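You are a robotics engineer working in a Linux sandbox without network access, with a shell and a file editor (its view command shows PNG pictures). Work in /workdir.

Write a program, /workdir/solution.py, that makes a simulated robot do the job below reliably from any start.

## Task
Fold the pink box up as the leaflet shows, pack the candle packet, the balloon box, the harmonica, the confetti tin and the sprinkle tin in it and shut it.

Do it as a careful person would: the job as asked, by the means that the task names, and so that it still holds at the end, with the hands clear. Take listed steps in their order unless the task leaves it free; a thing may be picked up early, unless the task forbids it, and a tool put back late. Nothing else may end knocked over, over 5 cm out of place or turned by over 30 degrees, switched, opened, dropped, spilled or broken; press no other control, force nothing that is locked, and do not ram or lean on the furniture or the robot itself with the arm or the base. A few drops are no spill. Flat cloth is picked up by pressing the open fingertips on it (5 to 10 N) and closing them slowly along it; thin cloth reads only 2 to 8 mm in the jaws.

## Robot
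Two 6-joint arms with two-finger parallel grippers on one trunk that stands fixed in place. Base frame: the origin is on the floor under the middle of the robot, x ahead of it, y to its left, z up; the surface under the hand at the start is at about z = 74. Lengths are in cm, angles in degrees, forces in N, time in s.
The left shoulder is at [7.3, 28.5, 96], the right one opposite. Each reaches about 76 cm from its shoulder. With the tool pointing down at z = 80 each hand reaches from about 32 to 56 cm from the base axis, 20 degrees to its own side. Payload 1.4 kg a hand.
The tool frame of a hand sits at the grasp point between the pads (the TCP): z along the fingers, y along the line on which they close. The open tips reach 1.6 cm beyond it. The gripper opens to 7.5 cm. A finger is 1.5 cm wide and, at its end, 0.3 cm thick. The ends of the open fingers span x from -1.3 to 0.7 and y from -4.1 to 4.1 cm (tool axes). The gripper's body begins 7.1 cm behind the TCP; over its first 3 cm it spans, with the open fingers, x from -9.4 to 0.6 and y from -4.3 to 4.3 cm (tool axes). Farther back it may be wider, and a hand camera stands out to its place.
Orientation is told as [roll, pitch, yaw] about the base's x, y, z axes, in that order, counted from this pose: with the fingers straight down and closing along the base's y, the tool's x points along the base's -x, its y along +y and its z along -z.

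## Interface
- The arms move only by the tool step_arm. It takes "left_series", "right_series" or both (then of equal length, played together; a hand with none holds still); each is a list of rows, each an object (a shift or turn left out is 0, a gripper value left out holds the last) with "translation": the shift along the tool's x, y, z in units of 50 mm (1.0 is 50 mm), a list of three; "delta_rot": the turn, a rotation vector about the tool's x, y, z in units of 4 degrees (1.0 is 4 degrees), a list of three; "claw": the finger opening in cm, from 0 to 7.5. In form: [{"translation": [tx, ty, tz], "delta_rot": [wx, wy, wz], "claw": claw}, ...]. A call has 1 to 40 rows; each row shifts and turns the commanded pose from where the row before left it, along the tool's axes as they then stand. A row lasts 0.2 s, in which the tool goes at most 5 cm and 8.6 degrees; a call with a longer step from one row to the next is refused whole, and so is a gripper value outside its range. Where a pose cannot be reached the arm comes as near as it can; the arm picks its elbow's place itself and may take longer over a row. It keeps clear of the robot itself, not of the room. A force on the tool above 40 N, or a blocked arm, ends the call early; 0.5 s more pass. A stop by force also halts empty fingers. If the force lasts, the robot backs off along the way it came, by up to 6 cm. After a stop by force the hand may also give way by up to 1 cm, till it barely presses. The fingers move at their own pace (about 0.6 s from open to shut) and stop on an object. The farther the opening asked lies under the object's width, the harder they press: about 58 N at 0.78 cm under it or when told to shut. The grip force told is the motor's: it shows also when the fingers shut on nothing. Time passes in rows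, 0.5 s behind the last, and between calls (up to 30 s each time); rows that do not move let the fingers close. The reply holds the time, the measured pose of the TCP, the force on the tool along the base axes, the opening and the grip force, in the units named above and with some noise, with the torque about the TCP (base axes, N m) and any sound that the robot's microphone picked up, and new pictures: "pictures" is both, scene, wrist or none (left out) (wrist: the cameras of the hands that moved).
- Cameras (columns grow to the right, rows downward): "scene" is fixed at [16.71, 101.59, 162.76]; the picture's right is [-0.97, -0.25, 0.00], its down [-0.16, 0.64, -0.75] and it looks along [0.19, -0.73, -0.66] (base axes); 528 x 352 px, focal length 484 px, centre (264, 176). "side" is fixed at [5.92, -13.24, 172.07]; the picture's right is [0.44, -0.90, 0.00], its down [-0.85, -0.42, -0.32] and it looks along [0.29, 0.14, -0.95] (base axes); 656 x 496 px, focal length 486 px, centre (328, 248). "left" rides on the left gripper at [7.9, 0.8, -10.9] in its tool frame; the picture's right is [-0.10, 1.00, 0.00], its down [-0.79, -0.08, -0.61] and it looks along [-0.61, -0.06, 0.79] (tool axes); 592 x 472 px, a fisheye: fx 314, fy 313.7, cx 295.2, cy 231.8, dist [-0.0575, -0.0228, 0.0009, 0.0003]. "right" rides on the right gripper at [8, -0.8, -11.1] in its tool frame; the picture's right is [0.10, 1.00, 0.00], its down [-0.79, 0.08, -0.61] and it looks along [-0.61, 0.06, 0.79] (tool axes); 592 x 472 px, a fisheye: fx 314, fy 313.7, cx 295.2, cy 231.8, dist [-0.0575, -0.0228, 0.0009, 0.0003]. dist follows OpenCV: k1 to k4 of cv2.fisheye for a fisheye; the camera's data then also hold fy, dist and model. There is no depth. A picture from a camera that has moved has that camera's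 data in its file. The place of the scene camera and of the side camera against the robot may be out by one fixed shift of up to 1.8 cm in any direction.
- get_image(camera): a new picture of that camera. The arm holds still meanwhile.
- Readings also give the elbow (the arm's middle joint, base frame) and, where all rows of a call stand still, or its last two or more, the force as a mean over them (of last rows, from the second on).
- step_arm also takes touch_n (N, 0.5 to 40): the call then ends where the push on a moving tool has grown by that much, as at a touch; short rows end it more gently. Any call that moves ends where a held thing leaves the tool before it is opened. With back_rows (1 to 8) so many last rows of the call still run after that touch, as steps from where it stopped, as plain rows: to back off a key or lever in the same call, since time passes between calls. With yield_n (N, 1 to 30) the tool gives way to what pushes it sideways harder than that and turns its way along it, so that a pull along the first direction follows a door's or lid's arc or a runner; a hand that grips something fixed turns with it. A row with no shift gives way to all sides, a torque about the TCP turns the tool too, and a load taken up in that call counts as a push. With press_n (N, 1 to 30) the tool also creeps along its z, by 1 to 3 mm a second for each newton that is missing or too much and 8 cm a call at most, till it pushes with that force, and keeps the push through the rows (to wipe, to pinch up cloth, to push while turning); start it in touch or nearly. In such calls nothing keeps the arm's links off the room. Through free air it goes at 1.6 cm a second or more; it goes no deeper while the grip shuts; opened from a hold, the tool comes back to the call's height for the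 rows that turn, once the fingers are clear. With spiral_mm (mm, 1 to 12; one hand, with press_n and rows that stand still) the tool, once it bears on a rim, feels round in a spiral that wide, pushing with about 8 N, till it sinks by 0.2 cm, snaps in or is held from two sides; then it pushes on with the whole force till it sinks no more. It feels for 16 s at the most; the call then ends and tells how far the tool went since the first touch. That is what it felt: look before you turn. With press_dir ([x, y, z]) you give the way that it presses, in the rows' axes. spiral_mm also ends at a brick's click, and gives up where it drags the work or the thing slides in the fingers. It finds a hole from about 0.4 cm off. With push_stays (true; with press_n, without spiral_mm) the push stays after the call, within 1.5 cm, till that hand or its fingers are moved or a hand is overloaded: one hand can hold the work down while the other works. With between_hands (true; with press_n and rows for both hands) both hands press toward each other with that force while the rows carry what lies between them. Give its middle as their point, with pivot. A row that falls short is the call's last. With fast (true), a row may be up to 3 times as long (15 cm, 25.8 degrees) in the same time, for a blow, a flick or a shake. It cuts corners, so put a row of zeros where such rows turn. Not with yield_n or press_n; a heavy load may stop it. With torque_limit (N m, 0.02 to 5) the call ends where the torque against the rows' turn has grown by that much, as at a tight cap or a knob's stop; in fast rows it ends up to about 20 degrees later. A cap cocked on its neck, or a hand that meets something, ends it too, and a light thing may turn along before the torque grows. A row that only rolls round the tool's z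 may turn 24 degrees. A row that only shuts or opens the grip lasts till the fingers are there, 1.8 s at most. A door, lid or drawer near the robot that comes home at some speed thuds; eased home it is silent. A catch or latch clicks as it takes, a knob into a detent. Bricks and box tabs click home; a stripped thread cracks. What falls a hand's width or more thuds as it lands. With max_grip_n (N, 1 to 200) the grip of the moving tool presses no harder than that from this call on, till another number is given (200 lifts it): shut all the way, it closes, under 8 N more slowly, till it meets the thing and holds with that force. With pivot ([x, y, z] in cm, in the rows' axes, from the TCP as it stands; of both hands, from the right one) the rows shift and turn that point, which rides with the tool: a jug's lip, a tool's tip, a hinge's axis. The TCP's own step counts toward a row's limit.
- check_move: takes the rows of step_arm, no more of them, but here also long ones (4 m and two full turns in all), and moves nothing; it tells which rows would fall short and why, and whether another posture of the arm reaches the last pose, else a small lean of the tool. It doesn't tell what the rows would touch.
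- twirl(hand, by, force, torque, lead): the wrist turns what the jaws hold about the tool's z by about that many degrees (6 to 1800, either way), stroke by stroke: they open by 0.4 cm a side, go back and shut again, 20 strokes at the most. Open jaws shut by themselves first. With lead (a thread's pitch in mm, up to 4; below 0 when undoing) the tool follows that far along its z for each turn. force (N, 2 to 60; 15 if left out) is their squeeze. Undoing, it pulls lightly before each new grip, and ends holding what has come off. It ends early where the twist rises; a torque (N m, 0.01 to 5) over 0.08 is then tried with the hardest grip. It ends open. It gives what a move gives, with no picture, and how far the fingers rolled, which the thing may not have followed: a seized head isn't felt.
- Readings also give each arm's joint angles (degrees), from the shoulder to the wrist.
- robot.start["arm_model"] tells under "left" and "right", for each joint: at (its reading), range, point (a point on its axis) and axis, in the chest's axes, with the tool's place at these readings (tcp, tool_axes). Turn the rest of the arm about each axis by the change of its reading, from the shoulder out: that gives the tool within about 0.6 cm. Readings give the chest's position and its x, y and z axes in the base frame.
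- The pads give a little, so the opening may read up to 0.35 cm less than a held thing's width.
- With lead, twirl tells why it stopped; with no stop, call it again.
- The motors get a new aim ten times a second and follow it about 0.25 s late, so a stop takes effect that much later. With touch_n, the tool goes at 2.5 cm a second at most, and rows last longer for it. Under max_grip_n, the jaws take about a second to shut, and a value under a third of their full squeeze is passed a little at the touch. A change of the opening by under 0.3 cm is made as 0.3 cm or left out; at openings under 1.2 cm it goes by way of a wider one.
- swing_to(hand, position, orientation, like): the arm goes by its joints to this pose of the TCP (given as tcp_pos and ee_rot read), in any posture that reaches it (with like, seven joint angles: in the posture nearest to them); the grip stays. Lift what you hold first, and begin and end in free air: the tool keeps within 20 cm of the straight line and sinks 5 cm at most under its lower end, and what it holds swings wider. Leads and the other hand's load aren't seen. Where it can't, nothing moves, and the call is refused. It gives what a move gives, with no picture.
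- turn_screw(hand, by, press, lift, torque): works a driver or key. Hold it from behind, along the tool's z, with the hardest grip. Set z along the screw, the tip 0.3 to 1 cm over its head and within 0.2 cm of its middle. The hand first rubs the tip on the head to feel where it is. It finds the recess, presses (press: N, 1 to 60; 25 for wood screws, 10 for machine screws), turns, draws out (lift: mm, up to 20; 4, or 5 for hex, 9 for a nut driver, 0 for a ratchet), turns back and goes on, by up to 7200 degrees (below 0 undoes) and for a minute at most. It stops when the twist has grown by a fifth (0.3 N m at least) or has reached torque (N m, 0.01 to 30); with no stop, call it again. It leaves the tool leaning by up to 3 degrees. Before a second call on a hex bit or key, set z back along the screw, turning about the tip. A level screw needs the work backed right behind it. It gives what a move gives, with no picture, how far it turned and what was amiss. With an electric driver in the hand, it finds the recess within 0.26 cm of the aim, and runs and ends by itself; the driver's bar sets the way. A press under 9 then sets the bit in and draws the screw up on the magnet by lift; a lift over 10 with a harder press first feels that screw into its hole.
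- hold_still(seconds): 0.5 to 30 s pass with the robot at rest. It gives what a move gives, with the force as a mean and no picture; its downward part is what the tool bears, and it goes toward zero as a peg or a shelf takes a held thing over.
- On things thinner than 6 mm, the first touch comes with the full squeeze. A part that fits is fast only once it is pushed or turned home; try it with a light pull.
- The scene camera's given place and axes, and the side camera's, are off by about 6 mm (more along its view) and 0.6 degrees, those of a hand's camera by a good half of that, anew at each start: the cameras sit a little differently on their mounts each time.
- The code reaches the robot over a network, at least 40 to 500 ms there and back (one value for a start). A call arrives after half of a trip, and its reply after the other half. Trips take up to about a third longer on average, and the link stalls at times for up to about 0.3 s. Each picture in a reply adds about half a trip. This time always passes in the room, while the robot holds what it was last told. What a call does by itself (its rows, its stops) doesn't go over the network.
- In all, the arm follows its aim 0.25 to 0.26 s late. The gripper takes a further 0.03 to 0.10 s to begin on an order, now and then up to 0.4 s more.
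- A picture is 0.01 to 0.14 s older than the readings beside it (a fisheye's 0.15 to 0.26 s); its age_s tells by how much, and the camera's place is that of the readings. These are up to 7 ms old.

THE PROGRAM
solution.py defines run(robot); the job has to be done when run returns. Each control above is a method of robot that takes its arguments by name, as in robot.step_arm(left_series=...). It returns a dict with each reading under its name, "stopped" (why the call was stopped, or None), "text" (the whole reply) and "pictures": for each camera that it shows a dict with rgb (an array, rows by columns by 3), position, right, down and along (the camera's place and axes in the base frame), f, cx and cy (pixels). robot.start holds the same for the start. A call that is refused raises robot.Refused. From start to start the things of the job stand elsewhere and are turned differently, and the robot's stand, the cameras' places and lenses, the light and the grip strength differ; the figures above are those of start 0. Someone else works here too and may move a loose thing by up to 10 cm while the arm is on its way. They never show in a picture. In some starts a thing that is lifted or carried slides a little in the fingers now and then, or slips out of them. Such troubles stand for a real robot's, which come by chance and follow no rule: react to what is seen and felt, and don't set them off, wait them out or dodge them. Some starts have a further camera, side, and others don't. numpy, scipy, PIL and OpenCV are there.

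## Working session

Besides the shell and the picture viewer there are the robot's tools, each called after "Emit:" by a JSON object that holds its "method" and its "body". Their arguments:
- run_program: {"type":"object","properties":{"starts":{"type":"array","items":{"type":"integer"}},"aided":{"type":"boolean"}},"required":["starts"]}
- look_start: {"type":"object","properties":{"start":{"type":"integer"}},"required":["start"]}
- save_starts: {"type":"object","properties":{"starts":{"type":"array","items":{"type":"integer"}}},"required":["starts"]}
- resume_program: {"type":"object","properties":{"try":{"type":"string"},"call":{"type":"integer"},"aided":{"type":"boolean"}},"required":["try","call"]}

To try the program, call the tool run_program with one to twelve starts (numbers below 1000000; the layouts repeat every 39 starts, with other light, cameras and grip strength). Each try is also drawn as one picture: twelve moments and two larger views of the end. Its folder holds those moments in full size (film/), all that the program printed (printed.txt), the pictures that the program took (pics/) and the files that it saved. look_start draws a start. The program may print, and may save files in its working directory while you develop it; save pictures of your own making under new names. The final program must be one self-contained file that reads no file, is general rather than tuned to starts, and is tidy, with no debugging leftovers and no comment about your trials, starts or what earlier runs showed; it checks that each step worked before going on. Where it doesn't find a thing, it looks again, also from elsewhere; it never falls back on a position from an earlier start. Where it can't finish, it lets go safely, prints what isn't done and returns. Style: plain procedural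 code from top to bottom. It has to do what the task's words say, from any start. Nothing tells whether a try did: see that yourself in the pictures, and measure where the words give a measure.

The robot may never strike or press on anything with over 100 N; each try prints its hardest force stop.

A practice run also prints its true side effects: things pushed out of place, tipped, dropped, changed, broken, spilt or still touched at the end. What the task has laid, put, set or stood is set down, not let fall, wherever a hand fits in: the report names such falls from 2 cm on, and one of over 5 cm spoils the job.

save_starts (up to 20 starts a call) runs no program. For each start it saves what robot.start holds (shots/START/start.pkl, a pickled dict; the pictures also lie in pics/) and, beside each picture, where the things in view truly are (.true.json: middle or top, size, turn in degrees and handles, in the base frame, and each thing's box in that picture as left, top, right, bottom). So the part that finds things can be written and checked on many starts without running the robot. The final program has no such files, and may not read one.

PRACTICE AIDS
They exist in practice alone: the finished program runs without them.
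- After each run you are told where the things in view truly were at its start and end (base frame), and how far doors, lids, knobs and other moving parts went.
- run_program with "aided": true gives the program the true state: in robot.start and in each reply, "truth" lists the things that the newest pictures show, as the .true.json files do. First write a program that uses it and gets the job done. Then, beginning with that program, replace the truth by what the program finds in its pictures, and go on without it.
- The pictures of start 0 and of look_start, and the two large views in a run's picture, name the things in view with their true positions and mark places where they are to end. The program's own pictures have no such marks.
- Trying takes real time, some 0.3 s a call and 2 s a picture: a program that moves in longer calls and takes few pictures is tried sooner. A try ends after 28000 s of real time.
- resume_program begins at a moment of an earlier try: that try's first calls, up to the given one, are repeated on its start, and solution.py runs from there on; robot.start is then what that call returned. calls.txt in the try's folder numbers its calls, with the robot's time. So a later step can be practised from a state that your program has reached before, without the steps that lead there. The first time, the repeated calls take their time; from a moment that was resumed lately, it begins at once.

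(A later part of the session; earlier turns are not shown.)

View /workdir/tmp/a.png

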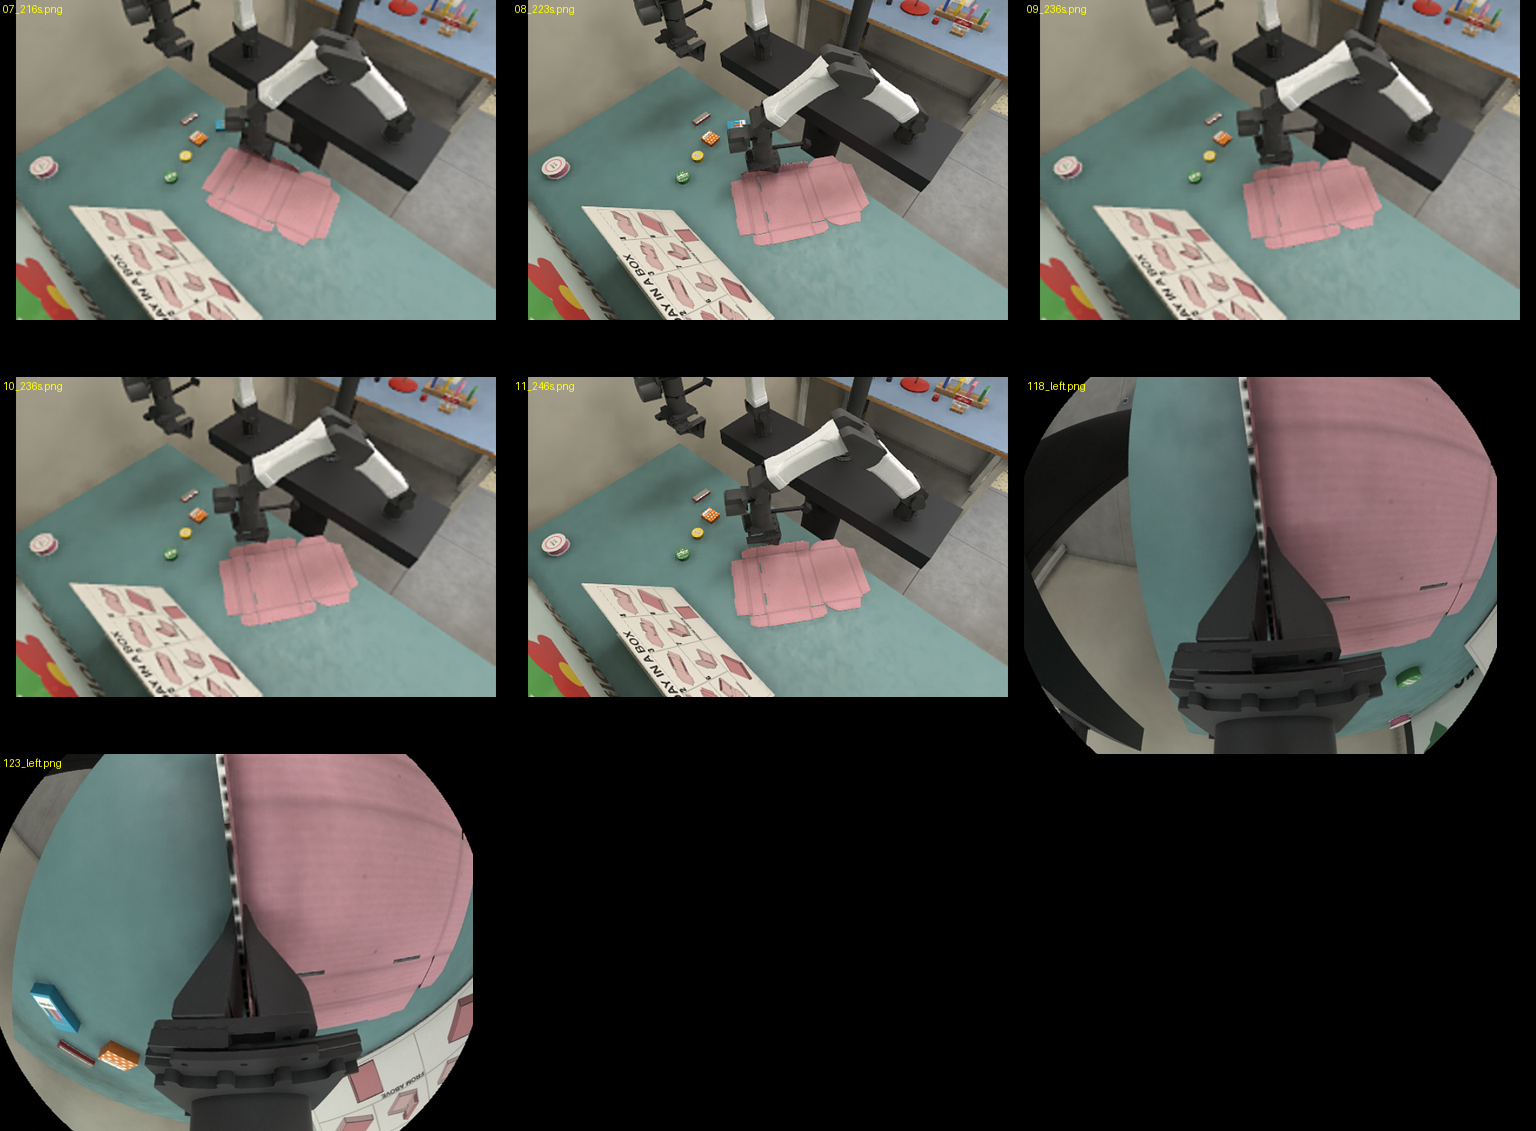

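```bash
cd /workdir; wc -l dev/*.py tools/*.py solution.py; cat dev/core.py
```

```text
  120 dev/box.py
  207 dev/core.py
   36 dev/kin.py
   19 dev/rec.py
   20 dev/vis0.py
   28 tools/avg.py
   31 tools/coll.py
   27 tools/coll2.py
   16 tools/coll3.py
   23 tools/common.py
   28 tools/dry.py
    9 tools/forces.py
   21 tools/geo.py
   30 tools/kin_check.py
   13 tools/mont.py
   18 tools/stiff.py
   14 tools/summ.py
    9 tools/t1.py
   12 tools/t2.py
   57 tools/t3.py
   11 tools/t4.py
   12 tools/t5.py
   20 tools/t6.py
   37 tools/t7.py
   21 solution.py
  839 total
import numpy as np,cv2,pickle
from box import *
HANDS=('left','right')
TABLE=74.
PLAY=np.array([.25,.75,.5,.45,.45,.45])
BACKLASH=np.array([-.15,-.05,0,0,-.05,-.05])
TIPS=np.array([[.62,-3.9,1.55],[.62,3.9,1.55]])
S={}
robot=None
def begin(r):
    global robot
    robot=r;S['now']=r.start;S['shots']=[];S['ang']={}
    for h in HANDS:
        q=read_q(h);S[h]=dict(off=np.zeros(6),mount=MOUNT[h],cmd=T_of(h,q),aim=T_of(h,q),lead=np.zeros(6),claw=7.5,way=np.zeros(6),tips=[])
def T_of(h,q): p,R=fk(h,q);return frame(R,p)
def q_of(h,T): return ik(h,T[:3,3],T[:3,:3])
def read_q(h):
    q=ik(h,*pose(S['now'],h));j=joints(S['now'],h)
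    return q if q is not None and np.abs(q-j).max()<.5 else j
def true_q(h): return read_q(h)+S[h]['off']+BACKLASH*S[h]['way']
def where(h): return T_of(h,true_q(h))
def gap(A,B): return np.linalg.norm(A[:3,3]-B[:3,3]),np.degrees(Ro.from_matrix(A[:3,:3].T@B[:3,:3]).magnitude())
def blend(A,B,s,about=(0,0,1.5)):
    R=A[:3,:3]@Ro.from_rotvec(s*Ro.from_matrix(A[:3,:3].T@B[:3,:3]).as_rotvec()).as_matrix()
    return frame(R,(1-s)*put(A,about)+s*put(B,about)-R@about)
def spread(A,goals,step,spin=5.):
    out=[]
    for B in goals:
        d,a=gap(A,B);n=max(1,int(np.ceil(max(d/step,a/spin))))
        out+=[blend(A,B,(i+1)/n) for i in range(n)];A=B
    return out
def sync(h):
    a=S[h];q=read_q(h);T=T_of(h,q)
    S['now']=robot.swing_to(hand=h,position=T[:3,3].tolist(),orientation=eul(T[:3,:3]).tolist(),like=np.insert(q,2,0).tolist())
    a['cmd']=T;a['lead']=np.zeros(6);a['aim']=T_of(h,q+a['off'])
def row(A,B):
    D=inv(A)@B
    return {'translation':(D[:3,3]/5).tolist(),'delta_rot':(np.degrees(Ro.from_matrix(D[:3,:3]).as_rotvec())/4).tolist()}
def play(paths,claws={},rest=1,**opts):
    """Plays one pose per row for each hand, leading each joint by its friction."""
    n=max(len(p) for p in paths.values())+rest;rows={}
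    for h,path in paths.items():
        a=S[h];q0=q_of(h,a['aim']);rows[h]=[];cl=claws.get(h)
        for i in range(n):
            T=path[min(i,len(path)-1)] if path else a['aim'];q=q_of(h,T)
            if margin(q)<0: raise RuntimeError(f'{h} cannot reach {np.round(T[:3,3],1)} {q}')
            a['lead']=np.clip(a['lead']+6*(q-q0),-PLAY,PLAY);q0=q
            C=T_of(h,q-a['off']+a['lead']*(1-BACKLASH/PLAY));rows[h].append(row(a['cmd'],C));a['cmd']=C;a['aim']=T
            c=cl[i] if np.ndim(cl) and i<len(cl) else cl if cl is not None and not np.ndim(cl) and i==0 else None
            if c is not None: rows[h][-1]['claw']=a['claw']=float(np.clip(c,0,7.5))
        a['way']=a['lead']/PLAY
    for i in range(0,n,40):
        k={h+'_series':r[i:i+40] for h,r in rows.items()}
        S['now']=robot.step_arm(**k,**opts)
        short=[v for k,v in S['now'].items() if 'out of reach' in k]
        if S['now']['stopped'] or short: raise RuntimeError(f"STOP {S['now']['stopped']} {short}")
    return True
def move(h,*goals,step=3.,claw=None,rest=1,**opts):
    path=spread(S[h]['aim'],goals,step)
    if step>1 and len(path)>1: path[-1:]=[blend(path[-2],path[-1],s) for s in (.6,.9,1)]
    return play({h:path},{h:claw},rest,**opts)
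def picture(c): return robot.get_image(camera=c)['pictures'][c]
def eye(h): return where(h)@S[h]['mount']
def shoot(h):
    pic=picture(h);B=S['box'];C,_,found,e=fit(pic,inv(B)@eye(h),{})
    rms=np.sqrt(np.mean(e**2)) if len(e) else 9
    if S[h]['claw']>7.4: S[h]['tips'].append(tip_pixels(pic,h))
    S[h]['lens']={k:v for k,v in pic.items() if k not in('rgb','pink')}
    if len(e)>70 and rms<1.1:
        P=np.concatenate([f[1] for f in found]);q=np.concatenate([f[2] for f in found]);n=np.concatenate([f[3] for f in found])
        S['shots'].append(dict(h=h,q=read_q(h)+BACKLASH*S[h]['way'],P=P[::2],px=q[::2],n=n[::2]))
    return len(e),round(float(rms),2)
def calibrate():
    B0=S['box'];shots=S['shots'];N=len(shots)
    def parts(x): return {h:(x[12*i:12*i+6],MOUNT[h]@frame(turn(x[12*i+9:12*i+12]),x[12*i+6:12*i+9])) for i,h in enumerate(HANDS)},B0@frame(rz(x[26]),[x[24],x[25],0])
    def res(x):
        arms,B=parts(x);o=[x[:24]/np.tile([2,2,2,2,2,3,.3,.3,.3,.4,.4,.4],2),x[24:27]/10]
        for s in shots:
            off,M=arms[s['h']];C=inv(B)@T_of(s['h'],s['q']+off)@M
            o.append(((proj(S[s['h']]['lens'],C,s['P'])-s['px'])*s['n']).sum(1)/6)
        for h in HANDS:
            if S[h]['tips']: o.append((proj(S[h]['lens'],arms[h][1],TIPS)-np.median(S[h]['tips'],0)).ravel()/.7)
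        return np.concatenate(o)
    r=least_squares(res,np.zeros(27));arms,S['box']=parts(r.x)
    for h in HANDS:
        a=S[h];q=q_of(h,a['aim'])-a['off'];a['off'],a['mount']=arms[h];a['aim']=T_of(h,q+a['off'])
    return r
def tool(az,lean=0,tilt=0,spin=0): return rz(az)@ry(-lean)@rx(tilt)@rz(spin)@DOWN
def bearing(h,p): return np.degrees(np.arctan2(p[1]+30*SG[h],p[0]-6))
def at(R,p,point=(0,0,1.55)): return frame(R,np.asarray(p,float)-R@np.asarray(point,float))
def park(h): move(h,frame(tool(0),[30,-38*SG[h],96]),step=3.4)
def survey():
    for h in HANDS: sync(h)
    park('right')
    for h in HANDS:
        for (x,y,z,lean,tilt,spin) in [(2,3,14,0,0,0),(0,0,8,10,25,55),(3,8,9,30,-25,-55),(0,-5,7,0,-25,50),(2,2,8,35,20,-20),(-3,3,8,5,10,-65)]:
            p=put(S['box'],[x,y,z])
            while margin(q_of(h,T:=frame(tool(bearing(h,p),lean,tilt,spin),p)))<8 and lean<70: lean+=5
            move(h,T,step=3.4,rest=2);print(h,lean,shoot(h))
        r=calibrate();park(h)
    print(np.round(r.x,2),np.round(S['box'][:3,3],2),np.degrees(np.arctan2(S['box'][1,0],S['box'][0,0])))
def save(name):
    S['now']={k:v for k,v in S['now'].items() if k!='pictures'}
    S['n']=robot.n;pickle.dump(S,open(name+'.ck','wb'));print('CK',name,robot.n,S['now'].get('time_s'))
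def restore(r,path):
    global robot
    robot=r;S.update(pickle.load(open('/workdir/runs/'+path+'.ck','rb')))
    r.n=S.get('n',0)
    if 'left_tcp_pos' in r.start:
        assert abs(r.start['time_s']-S['now']['time_s'])<.3,(r.start['time_s'],S['now']['time_s']);S['now']=r.start
def truth(): return {t['name'].replace('pink box ',''):t for t in S['now'].get('truth',[])}
def angs():
    short=lambda n:''.join(w[0] for w in n.split()) if ' ' in n else n
    return ' '.join(f"{short(n)}={t['now']:.0f}" for n,t in sorted(truth().items()) if 'now' in t and abs(t['now'])>.5)
def bpose():
    b=truth().get('pink box');return (b['centre'],b['yaw'],b['tilt']) if b else None
def rep(tag,h,pt=(0,0,1.6)):
    I=inv(S['box']);n=S['now']
    print(tag,'aim',put(I@S[h]['aim'],pt),'is',put(I@where(h),pt),'F',I[:3,:3]@n.get(h+'_mean force',n[h+'_contact_force']),n[h+'_grip_width'],angs(),bpose())
def bx(R,p,pt=(0,0,1.6)): return S['box']@at(R,p,pt)
def byaw(): return np.degrees(np.arctan2(S['box'][1,0],S['box'][0,0]))

def chainlinks(h,q):
    g=SG[h];A=rz(g*q[0]);p2=np.array([6.,-30.*g,96.])+A@[2,0,0];B=A@ry(q[1]);p3=p2+B@[0,0,26.4];C=B@ry(q[2]-90);p4=p3+C@[24.5,0,6.]
    D=C@ry(q[3]);F=D@rz(-g*(q[4]-90))@rx(g*q[5])
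    return [frame(C,p3),frame(D,p4),frame(F@T0,p4+D@[7.4,0,0]+F@[16.63,0,-4.4])]
BALLS=[np.array([(x,0,5+x/24,4.) for x in np.linspace(2,24.5,7)]),np.array([(7.4,0,5,4.3),(3.5,0,3,3.8),(7.4,0,0,4.2)]),
 np.array([(-4.4,0,-13,3.5),(-4.4,0,-10,3.5),*[(x,y,-8.5,2.2) for x in(-7.5,-4.4,-1.3) for y in(-3,3)],(8,0,-11.5,2.5),(4,0,-12,1.5),(-2,0,-4.5,2.5),(-.7,0,-1.5,1.3)])]
RADII=np.concatenate([b[:,3] for b in BALLS])
def balls(h,q): return np.concatenate([put(T,b[:,:3]) for T,b in zip(chainlinks(h,q),BALLS)])
def clearance(A,B): return float((np.linalg.norm(A[:,None]-B[None],axis=2)-RADII[:,None]-RADII[None]).min())
def other(h): return HANDS[h=='left']
def best_hold(h,spots,poses):
    O=[balls(other(h),q_of(other(h),T)) for T in poses];best=[]
    for p in spots:
        w=put(S['box'],[*p,.3])
        for lean in(0,15,30):
            for tilt in(-30,-15,0,15,30):
                for spin in(-80,-40,0,40,80):
                    T=at(tool(bearing(h,w),lean,tilt,spin),w);q=q_of(h,T)
                    if margin(q)<10: continue
                    b=balls(h,q)
                    if (b[:-2,2]-RADII[:-2]).min()<TABLE+3 or (b[7:,0]-RADII[7:]).min()<18: continue
                    best.append((min(4,min(clearance(b,o) for o in O))-.02*(abs(lean)+abs(tilt))-.003*abs(spin),p,(lean,tilt,spin),T))
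    best.sort(key=lambda t:-t[0]);print('hold',best[0][:3]);return best[0][3]
def shift(T,d): return frame(T[:3,:3],T[:3,3]+d)
def hold(h,T,depth=2.):
    move(h,shift(T,[0,0,9]),shift(T,[0,0,1.5]),claw=0);move(h,shift(T,[0,0,-depth]),step=.7)
def above(h,T,dz):
    """T raised by dz, leaning outward as far as the reach needs."""
    az=bearing(h,T[:3,3]);tip=put(T,[0,0,1.6])+[0,0,dz]
    for lean in range(0,60,3):
        U=at(rz(az)@ry(-lean)@rz(-az)@T[:3,:3],tip,(0,0,1.6));q=q_of(h,U)
        if q is not None and q[2]>35 and margin(q)>3: return U
    return shift(T,[0,0,dz])
def glide(h,T):
    """Rows that go to T in joint space."""
    a,b=q_of(h,S[h]['aim']),q_of(h,T);fine=[T_of(h,a+(b-a)*s) for s in np.linspace(0,1,21)]
    n=int(max(max(d/3.4,t/5.) for d,t in map(gap,fine,fine[1:]))*20)+1
    return [T_of(h,a+(b-a)*s/n) for s in [*range(1,n),n-.4,n-.1,n]]
def travel(h,T,claw=None,**k): return play({h:glide(h,T)},{h:claw},**k)
def hold(h,T,depth=2.):
    travel(h,above(h,T,9),claw=0);move(h,shift(T,[0,0,1.5]));move(h,shift(T,[0,0,-depth]),step=.7)

STIFF=np.radians([80,80,80,10,10,10.])
def sag(h,T,force,point=(0,0,1.5)):
    """Joint deflection that a force exerted at a point of the tool takes."""
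    J=jac(h,q_of(h,T));return J.T@np.r_[force,np.cross(T[:3,:3]@point,force)]/100/STIFF
def go(h,T=None,push=(0,0,0),claw=None,step=3.,rows=1,point=(0,0,1.5),joint=False):
    """Queues rows that take a hand to T, where it exerts the force push (base axes)."""
    a=S[h];A=a['aim'];T=A if T is None else T;s0=a.get('sag',np.zeros(6));qa,qb=q_of(h,A),q_of(h,T)
    if margin(qb)<0: raise RuntimeError(f'{h} cannot reach {np.round(T[:3,3],1)} {qb}')
    s1=sag(h,T,np.asarray(push,float),np.asarray(point,float))
    pose_at=(lambda s:T_of(h,qa+(qb-qa)*s)) if joint else (lambda s:blend(A,T,s))
    fine=[pose_at(s) for s in np.linspace(0,1,9)]
    n=max(rows,int(np.ceil(8*max(max(d/step,t/5.5) for d,t in map(gap,fine,fine[1:])))),int(np.ceil(np.abs(s1-s0).max()/2.5)))
    steps=[i/n for i in range(1,n+1)] if step<2 or n<3 else [*[i/n for i in range(1,n)],1-.4/n,1-.1/n,1]
    c0=a['claw'];q0=qa+s0
    for s in steps:
        q=q_of(h,pose_at(s))
        if margin(q)<0: raise RuntimeError(f'{h} cannot pass {np.round(pose_at(s)[:3,3],1)} {q}')
        q=q+s0+(s1-s0)*s;a['lead']=np.clip(a['lead']+6*(q-q0),-PLAY,PLAY);q0=q
        C=T_of(h,q-a['off']+a['lead']*(1-BACKLASH/PLAY));d,t=gap(a['cmd'],C);k=int(max(d/4.9,t/8.4))+1;B=a['cmd']
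        for i in range(k):
            X=blend(B,C,(i+1)/k,(0,0,0));a.setdefault('rows',[]).append(row(a['cmd'],X));a['cmd']=X
        if claw is not None: a['rows'][-1]['claw']=a['claw']=float(np.clip(claw if step>=2 else c0+(claw-c0)*s,0,7.5))
    a['aim'],a['sag'],a['way']=T,s1,a['lead']/PLAY
def wait(h,n=1): S[h].setdefault('rows',[]).extend({'translation':[0,0,0]} for _ in range(n))
def send(rest=1,**opts):
    rows={h:S[h].pop('rows') for h in HANDS if S[h].get('rows')};n=max(map(len,rows.values()))+rest
    for i in range(0,n,40):
        S['now']=robot.step_arm(**{h+'_series':(r+[{'translation':[0,0,0]}]*n)[i:min(n,i+40)] for h,r in rows.items()},**(opts if i+40>=n else {k:v for k,v in opts.items() if k!='pictures'}))
        short=[v for k,v in S['now'].items() if 'out of reach' in k]
        if S['now']['stopped'] or short: raise RuntimeError(f"STOP {S['now']['stopped']} {short}")
def bdir(v): return S['box'][:3,:3]@np.asarray(v,float)
def say(tag,h=None,pt=(0,0,1.6)):
    I=inv(S['box']);n=S['now'];b=bpose()
    print(tag,*([] if h is None else [put(I@where(h),pt),'F',(I[:3,:3]@n[h+'_contact_force']).round(0),n[h+'_grip_width'],n[h+'_grasp_force']]),angs(),*([] if not b else [put(I,b[0])[:2].round(1),round(b[1]-byaw())]))
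def track():
    """Development: follows the box by the true state."""
    b=bpose()
    if b is None or (globals().get('DRY') and S.get('tracked')): return
    S['tracked']=globals().get('DRY')
    T=frame(rz(b[1]),[*b[0][:2],TABLE])
    if 'gauge' not in S: S['gauge']=S['box']@inv(T)
    S['box']=S['gauge']@T
def tang(n): return truth().get(n,{}).get('now',0)
```

```bash
cd /workdir; cat dev/kin.py dev/rec.py dev/box.py; cat solution.py; cat tools/dry.py
```

```text
import numpy as np
from scipy.spatial.transform import Rotation as Ro
DOWN=np.diag([-1.,1.,-1.])
T0=np.array([[0,0,1.],[0,1,0],[-1,0,0]])
SG={'left':-1,'right':1}
LIM=np.array([[-148,173],[-88,118],[2,175],[-88,88],[2,178],[-118,118.]])
def rx(a): a=np.radians(a);c,s=np.cos(a),np.sin(a);return np.array([[1,0,0],[0,c,-s],[0,s,c]])
def ry(a): a=np.radians(a);c,s=np.cos(a),np.sin(a);return np.array([[c,0,s],[0,1,0],[-s,0,c]])
def rz(a): a=np.radians(a);c,s=np.cos(a),np.sin(a);return np.array([[c,-s,0],[s,c,0],[0,0,1]])
def rot(e): return rz(e[2])@ry(e[1])@rx(e[0])@DOWN
def eul(R): return Ro.from_matrix(R@DOWN).as_euler('xyz',degrees=True)
def chain(h,q):
    g=SG[h];A=rz(g*q[0]);o=np.array([6.,-30.*g,96.])
    p2=o+A@[2,0,0];B=A@ry(q[1]);p3=p2+B@[0,0,26.4];C=B@ry(q[2]-90);p4=p3+C@[24.5,0,6.]
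    D=C@ry(q[3]);p5=p4+D@[7.4,0,0];E=D@rz(-g*(q[4]-90));F=E@rx(g*q[5])
    pts=np.array([o,p2,p3,p4,p5,p5]);ax=np.array([[0,0,g],A[:,1],A[:,1],A[:,1],-g*D[:,2],g*E[:,0]])
    return p5+F@[16.63,0,-4.4],F@T0,pts,ax
def fk(h,q): return chain(h,q)[:2]
def jac(h,q):
    p,R,pts,ax=chain(h,q)
    return np.vstack([np.cross(ax,p-pts).T,ax.T])
def ik(h,p,R):
    g=SG[h];F=R@T0.T;W=np.asarray(p)-F@[16.63,0,-4.4]-[6.,-30.*g,96.]
    yaw=np.degrees(np.arctan2(W[1],W[0]));G=rz(-yaw)@F
    a5=np.degrees(np.arcsin(np.clip(G[1,0],-1,1)));ph=np.degrees(np.arctan2(-G[2,0],G[0,0]))
    if ph<-100: ph+=360
    X=(ry(ph)@rz(a5)).T@G;a6=np.degrees(np.arctan2(X[2,1],X[1,1]))
    u=np.hypot(W[0],W[1])-2-7.4*np.cos(np.radians(ph));v=W[2]+7.4*np.sin(np.radians(ph))
    L1,L2=26.4,np.hypot(24.5,6);c=(u*u+v*v-L1*L1-L2*L2)/(2*L1*L2)
    if abs(c)>1: return None
    e=np.arccos(c);q2=np.degrees(np.arctan2(u,v)-np.arctan2(L2*np.sin(e),L1+L2*np.cos(e)))
    q3=np.degrees(e+np.arctan2(6,24.5))
    return np.array([g*yaw,q2,q3,ph-q2-q3+90,90-g*a5,g*a6])
def margin(q): return -99 if q is None else float(np.min(np.minimum(q-LIM[:,0],LIM[:,1]-q)))
def pose(r,h): return np.array(r[h+'_tcp_pos'],float),rot(r[h+'_ee_rot'])
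def joints(r,h): return np.delete(np.array(r[h+'_joint angles'],float),2)
import pickle, time
class Rec:
    """Records all calls into log.pkl in the run folder."""
    def __init__(s, robot):
        s.r=robot; s.start=robot.start; s.Refused=robot.Refused; s.f=open('log.pkl','wb'); s.n=0
        s.note('start',None,robot.start)
    def note(s,name,args,rep):
        pickle.dump((name,args,rep),s.f); s.f.flush()
    def __getattr__(s,name):
        fn=getattr(s.r,name)
        def call(**k):
            rep=fn(**k); s.n+=1; s.note(name,k,rep); return rep
        return call
def load(path):
    out=[]
    with open(path+'/log.pkl','rb') as f:
        while True:
            try: out.append(pickle.load(f))
            except EOFError: return out
import numpy as np,cv2
from scipy.spatial.transform import Rotation as Ro
from scipy.optimize import least_squares
from scipy.ndimage import map_coordinates
from kin import *
THICK=.26
def mirror(half): return half+[(-x,y) for x,y in half[::-1]]
# name: parent, a point of the crease, its direction, outline
PANELS={'base':(None,(0,0),(1,0),mirror([(9.65,-6.65),(9.65,6.65)])),
 'front':('base',(0,-6.65),(-1,0),mirror([(9.75,-6.65),(9.75,-10.57)])),
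 'top':('front',(0,-10.57),(-1,0),mirror([(9.35,-10.57),(9.35,-11.24)])),
 'inner':('top',(0,-11.24),(-1,0),mirror([(9.3,-11.24),(9.1,-14.95),(7.1,-14.95),(6.9,-15.28),(3.8,-15.28),(3.6,-14.95)])),
 'back':('base',(0,6.65),(1,0),mirror([(9.55,6.65),(9.55,10.57)])),
 'lid':('back',(0,10.57),(1,0),mirror([(9.1,10.57),(9.1,22.89)])),
 'flap':('lid',(0,22.89),(1,0),mirror([(8.45,22.89),(7.35,25.9)]))}
for s,k in ((-1,'L'),(1,'R')):
    m=lambda pts:[(s*x,y) for x,y in pts]
    PANELS['side'+k]=('base',(s*9.65,0),(0,-s),m([(9.65,-6.33),(13.55,-6.33),(13.55,6.33),(9.65,6.33)]))
    PANELS['fear'+k]=('side'+k,(0,-6.33),(-1,0),m([(9.95,-6.33),(9.95,-11.25),(12.4,-11.25),(13.35,-9.4),(13.35,-6.33)]))
    PANELS['bear'+k]=('side'+k,(0,6.33),(1,0),m([(9.9,6.33),(13.3,6.33),(13.3,8.9),(12.3,10.85),(9.9,10.85)]))
    PANELS['wing'+k]=('lid',(s*9.22,0),(0,-s),m([(9.1,11.1),(10.2,11.7),(11.3,13.),(12.1,14.7),(12.1,21.05),(9.1,22.2)]))
def frame(R=np.eye(3),p=(0,0,0)):
    T=np.eye(4);T[:3,:3]=R;T[:3,3]=p;return T
def put(T,P): return np.asarray(P,float)@T[:3,:3].T+T[:3,3]
def inv(T): return frame(T[:3,:3].T,-T[:3,:3].T@T[:3,3])
def turn(v): return Ro.from_rotvec(np.radians(v)).as_matrix()
def fold(ang):
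    T={}
    for n,(par,p,a,_) in PANELS.items():
        if par is None: T[n]=np.eye(4);continue
        R=turn(np.array([*a,0])*ang.get(n,0.));p=np.array([*p,THICK/2]);T[n]=T[par]@frame(R,p-R@p)
    return T
def proj(pic,T,P):
    d=(P-T[:3,3])@T[:3,:3]
    x,y,z=d[...,0],d[...,1],d[...,2]
    if pic.get('model')=='fisheye':
        r=np.hypot(x,y)+1e-9; t=np.minimum(np.arctan2(r,z),1.45); k=pic['dist']
        td=t*(1+k[0]*t**2+k[1]*t**4+k[2]*t**6+k[3]*t**8)
        return np.stack([pic['cx']+pic['f']*td*x/r,pic['cy']+pic['fy']*td*y/r],-1)
    return np.stack([pic['cx']+pic['f']*x/z,pic['cy']+pic['f']*y/z],-1)
def rays(pic,q):
    q=np.asarray(q,float);x=(q[...,0]-pic['cx'])/pic['f'];y=(q[...,1]-pic['cy'])/pic.get('fy',pic['f'])
    if pic.get('model')!='fisheye': return np.stack([x,y,np.ones_like(x)],-1)
    r=np.hypot(x,y)+1e-9;t=r.copy();k=pic['dist']
    for _ in range(12): t=r/(1+k[0]*t**2+k[1]*t**4+k[2]*t**6+k[3]*t**8);t=np.minimum(t,1.45)
    return np.stack([np.sin(t)*x/r,np.sin(t)*y/r,np.cos(t)],-1)
def cam(pic):
    u,_,v=np.linalg.svd(np.array([pic['right'],pic['down'],pic['along']],float).T)
    return frame(u@v,pic['position'])
def rim():
    out={}
    for n,(_,_,_,poly) in PANELS.items():
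        poly=np.array(poly);area=np.sum(poly[:,0]*np.roll(poly[:,1],-1)-poly[:,1]*np.roll(poly[:,0],-1))
        if area<0: poly=poly[::-1]
        P=[];D=[];ring=[]
        for a,b in zip(poly,np.roll(poly,-1,0)):
            l=np.linalg.norm(b-a);k=max(1,int(l/.45))
            ring+=[a+(b-a)*i/k for i in range(k)]
            if l>1: P+=[a+(b-a)*(i+.5)/k for i in range(k)];D+=[(b-a)/l]*k
        out[n]=(np.array(ring),np.array(P),np.array(D))
    return out
RIM=rim()
def lift(P,z): return np.c_[P,np.full(len(P),z)]
def silhouette(pic,C,F):
    mask=np.zeros(pic['rgb'].shape[:2],np.uint8)
    for n,(ring,_,_) in RIM.items():
        for z in (0,THICK/2,THICK):
            cv2.fillPoly(mask,[np.round(proj(pic,C,put(F[n],lift(ring,z)))*16).astype(np.int32)],1,shift=4)
    return mask
def pinkness(rgb):
    f=cv2.GaussianBlur(rgb.astype(np.float32),(0,0),.8)
    return f[...,0]-f[...,1]
def edges(pic,C,ang,w):
    """Silhouette points of the model with the pink edge found across each."""
    F=fold(ang);mask=silhouette(pic,C,F);f=pic.setdefault('pink',pinkness(pic['rgb']));out=[]
    for name,(_,P,D) in RIM.items():
        P3=lift(P,THICK);D3=lift(D,0);N3=np.c_[D[:,1],-D[:,0],np.zeros(len(P))];c=put(inv(F[name]),C[:3,3])
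        P3[(((c-P3)*N3).sum(1)>0)==(c[2]>0),2]=0.
        at=lambda X:proj(pic,C,put(F[name],X))
        q=at(P3);t=at(P3+.1*D3)-q;t/=np.linalg.norm(t,axis=1)[:,None]+1e-9;n=np.c_[t[:,1],-t[:,0]]
        sm=lambda d:map_coordinates(mask,(q+d*n).T[::-1],order=0,cval=1)
        a,b=(sm(3)|sm(6)),(sm(-3)|sm(-6));n[a>b]*=-1;use=a!=b
        s=np.arange(-w-4,w+4.01,.5);xy=q[:,None]+s[None,:,None]*n[:,None]
        v=map_coordinates(f,[xy[...,1],xy[...,0]],order=1)
        g=(v[:,:-4]-v[:,4:])[:,5:-5];k=np.clip(g.argmax(1),1,g.shape[1]-2);i=np.arange(len(P))
        d=np.minimum(g[i,k-1]-2*g[i,k]+g[i,k+1],-1e-3);off=s[k+7]+.5*np.clip(.5*(g[i,k-1]-g[i,k+1])/d,-1,1)
        ok=use&(v[i,k+1]>15)&(v[i,k+13]<-10)
        if ok.any(): out.append((name,P3[ok],(q+off[:,None]*n)[ok],n[ok]))
    return out
def nudge(C,x): return frame(turn(x[3:6])@C[:3,:3],C[:3,3]+x[:3])
def misfit(pic,C,ang,found):
    F=fold(ang)
    return np.concatenate([((proj(pic,C,put(F[name],P))-q)*n).sum(1) for name,P,q,n in found]+[np.zeros(0)])
def fit(pic,C,ang,free={},widths=(25,20,12,6,4,3),sp=2.,sr=4.):
    x=np.zeros(6+len(free));sig=np.r_[[sp]*3,[sr]*3,list(free.values())]
    cur=lambda x:(nudge(C,x),{**ang,**{n:ang.get(n,0)+v for n,v in zip(free,x[6:])}})
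    for w in widths:
        found=edges(pic,*cur(x),w)
        r=least_squares(lambda x:np.r_[misfit(pic,*cur(x),found),2*x/sig],x,loss='soft_l1',f_scale=w/6);x=r.x
    e=misfit(pic,*cur(x),found)
    return (*cur(x),found,e)
def draw(pic,C,ang,found=()):
    im=pic['rgb'].copy();F=fold(ang)
    for n,(ring,_,_) in RIM.items():
        cv2.polylines(im,[np.round(proj(pic,C,put(F[n],lift(ring,THICK/2)))*16).astype(np.int32)],True,(0,0,255),1,cv2.LINE_AA,4)
    for _,_,q,_ in found:
        for a in q: cv2.circle(im,tuple(int(round(v)) for v in a),1,(255,255,0),-1)
    return im
MOUNT={h:frame(np.linalg.qr(np.array([[.098*g,.995,0],[-.788,.078*g,-.611],[-.609,.06*g,.791]]).T)[0],(8.03,-.78*g,-11.05)) for h,g in SG.items()}
for h in SG:
    R=MOUNT[h][:3,:3];R*=np.sign([R[1,0],-R[0,1],R[2,2]])
def tip_pixels(pic,h):
    g=cv2.GaussianBlur(pic['rgb'].astype(np.float32).max(2),(0,0),.7);out=[]
    for cx,cy in {'left':[(217,197),(378,185)],'right':[(213,186),(374,198)]}[h]:
        w=cv2.resize(g[cy-24:cy+40,cx-32:cx+32],None,fx=4,fy=4,interpolation=cv2.INTER_CUBIC)
        dark=np.percentile(w[200:],15);m=w<(dark+np.median(w[:120]))/2
        n,lab,st,_=cv2.connectedComponentsWithStats(m.astype(np.uint8));k=1+st[1:,4].argmax()
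        v,u=np.nonzero(lab==k);top=v<v.min()+12
        out.append([cx-32+(u[top].mean()+.5)/4-.5,cy-24+(v[top].mean()+.5)/4-.5])
    return np.array(out)
import sys; sys.path.insert(0,'/workdir/dev')
from core import *; from rec import Rec
import core
np.set_printoptions(precision=2,suppress=True,linewidth=160,legacy='1.25')
def run(robot):
    robot=Rec(robot);restore(robot,'027_start35/up');robot.n=87;track()
    h='left'
    def W(th,w,up=.6,N=0,off=0,**k):
        a=np.radians(th);n=np.array([np.sin(a),0,np.cos(a)]);u=np.array([-np.cos(a),0,np.sin(a)])
        go(h,bx(tool(-90,0,90-th),np.array([-9.65,0,.15])+u*up+n*off,(-.2,0,1.6)),push=[0,0,-N],claw=w,**k)
    def pinch(th=90):
        W(th,5.6,5.5,off=-2.3);W(th,5.6,off=-2.3,step=1);W(th,0,step=.4,N=4,rows=6)
    def r(tag): print(f"[{tag} th{tang('left side'):.1f} w{S['now'][h+'_grip_width']} g{S['now'][h+'_grasp_force']} b{put(inv(S['box']),bpose()[0])[:2].round(1)} t{bpose()[2]}]",end='')
    def drop(th): W(th,5,off=-2.,step=1,rows=3);W(90,5,5.5,off=-2.);send();r('rest');print()
    W(90,7.5,6,off=-1);pinch();send(pictures='wrist');r('pinch')
    S['now']=robot.hold_still(seconds=25);r('held');drop(90);track()
    pinch();send();S['box']=S['gauge']@frame(rz(55),[43,12,74]);W(90,0,N=1,step=1.5);send(pictures='both');r('moved')
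    for th in(110,130,145,155):
        W(th,0,N=6,step=1);send();r(th);W(90,0,N=3,step=1) if 0 else None;drop(th);track()
        if th<155: pinch()
    save('up')
"""Kinematics-only dry run of solution.py from a checkpoint."""
import sys,os,runpy;sys.path.insert(0,'/workdir/dev')
os.chdir('/workdir/tmp')
import core,numpy as np
from core import *
class Fake:
    Refused=RuntimeError
    start={}
    def reply(s):
        r=dict(S['now']);r['stopped']=None
        for h in HANDS:
            T=S[h]['cmd'];r[h+'_tcp_pos']=T[:3,3];r[h+'_ee_rot']=eul(T[:3,:3]);r[h+'_joint angles']=np.insert(q_of(h,T),2,0);r[h+'_grip_width']=S[h]['claw']
        B=[balls(h,q_of(h,S[h]['aim'])) for h in HANDS];c=clearance(*B)
        if c<0: print('  !! arms',round(c,1))
        for h,b in zip(HANDS,B):
            if (b[:-2,2]-RADII[:-2]).min()<TABLE+.5: print('  !! table',h)
            if (b[7:,0]-RADII[7:]).min()<17: print('  !! body',h)
        return r
    def step_arm(s,**k):
        for n,rows in k.items():
            if n.endswith('series'):
                for r in rows: assert np.linalg.norm(r['translation'])<1 and np.linalg.norm(r.get('delta_rot',0))<2.14,r
        return s.reply()
    def hold_still(s,**k): return s.reply()
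    def swing_to(s,**k): return s.reply()
    def get_image(s,camera): return {'pictures':{camera:None}}
core.DRY=True
runpy.run_path('/workdir/solution.py')['run'](Fake())
```

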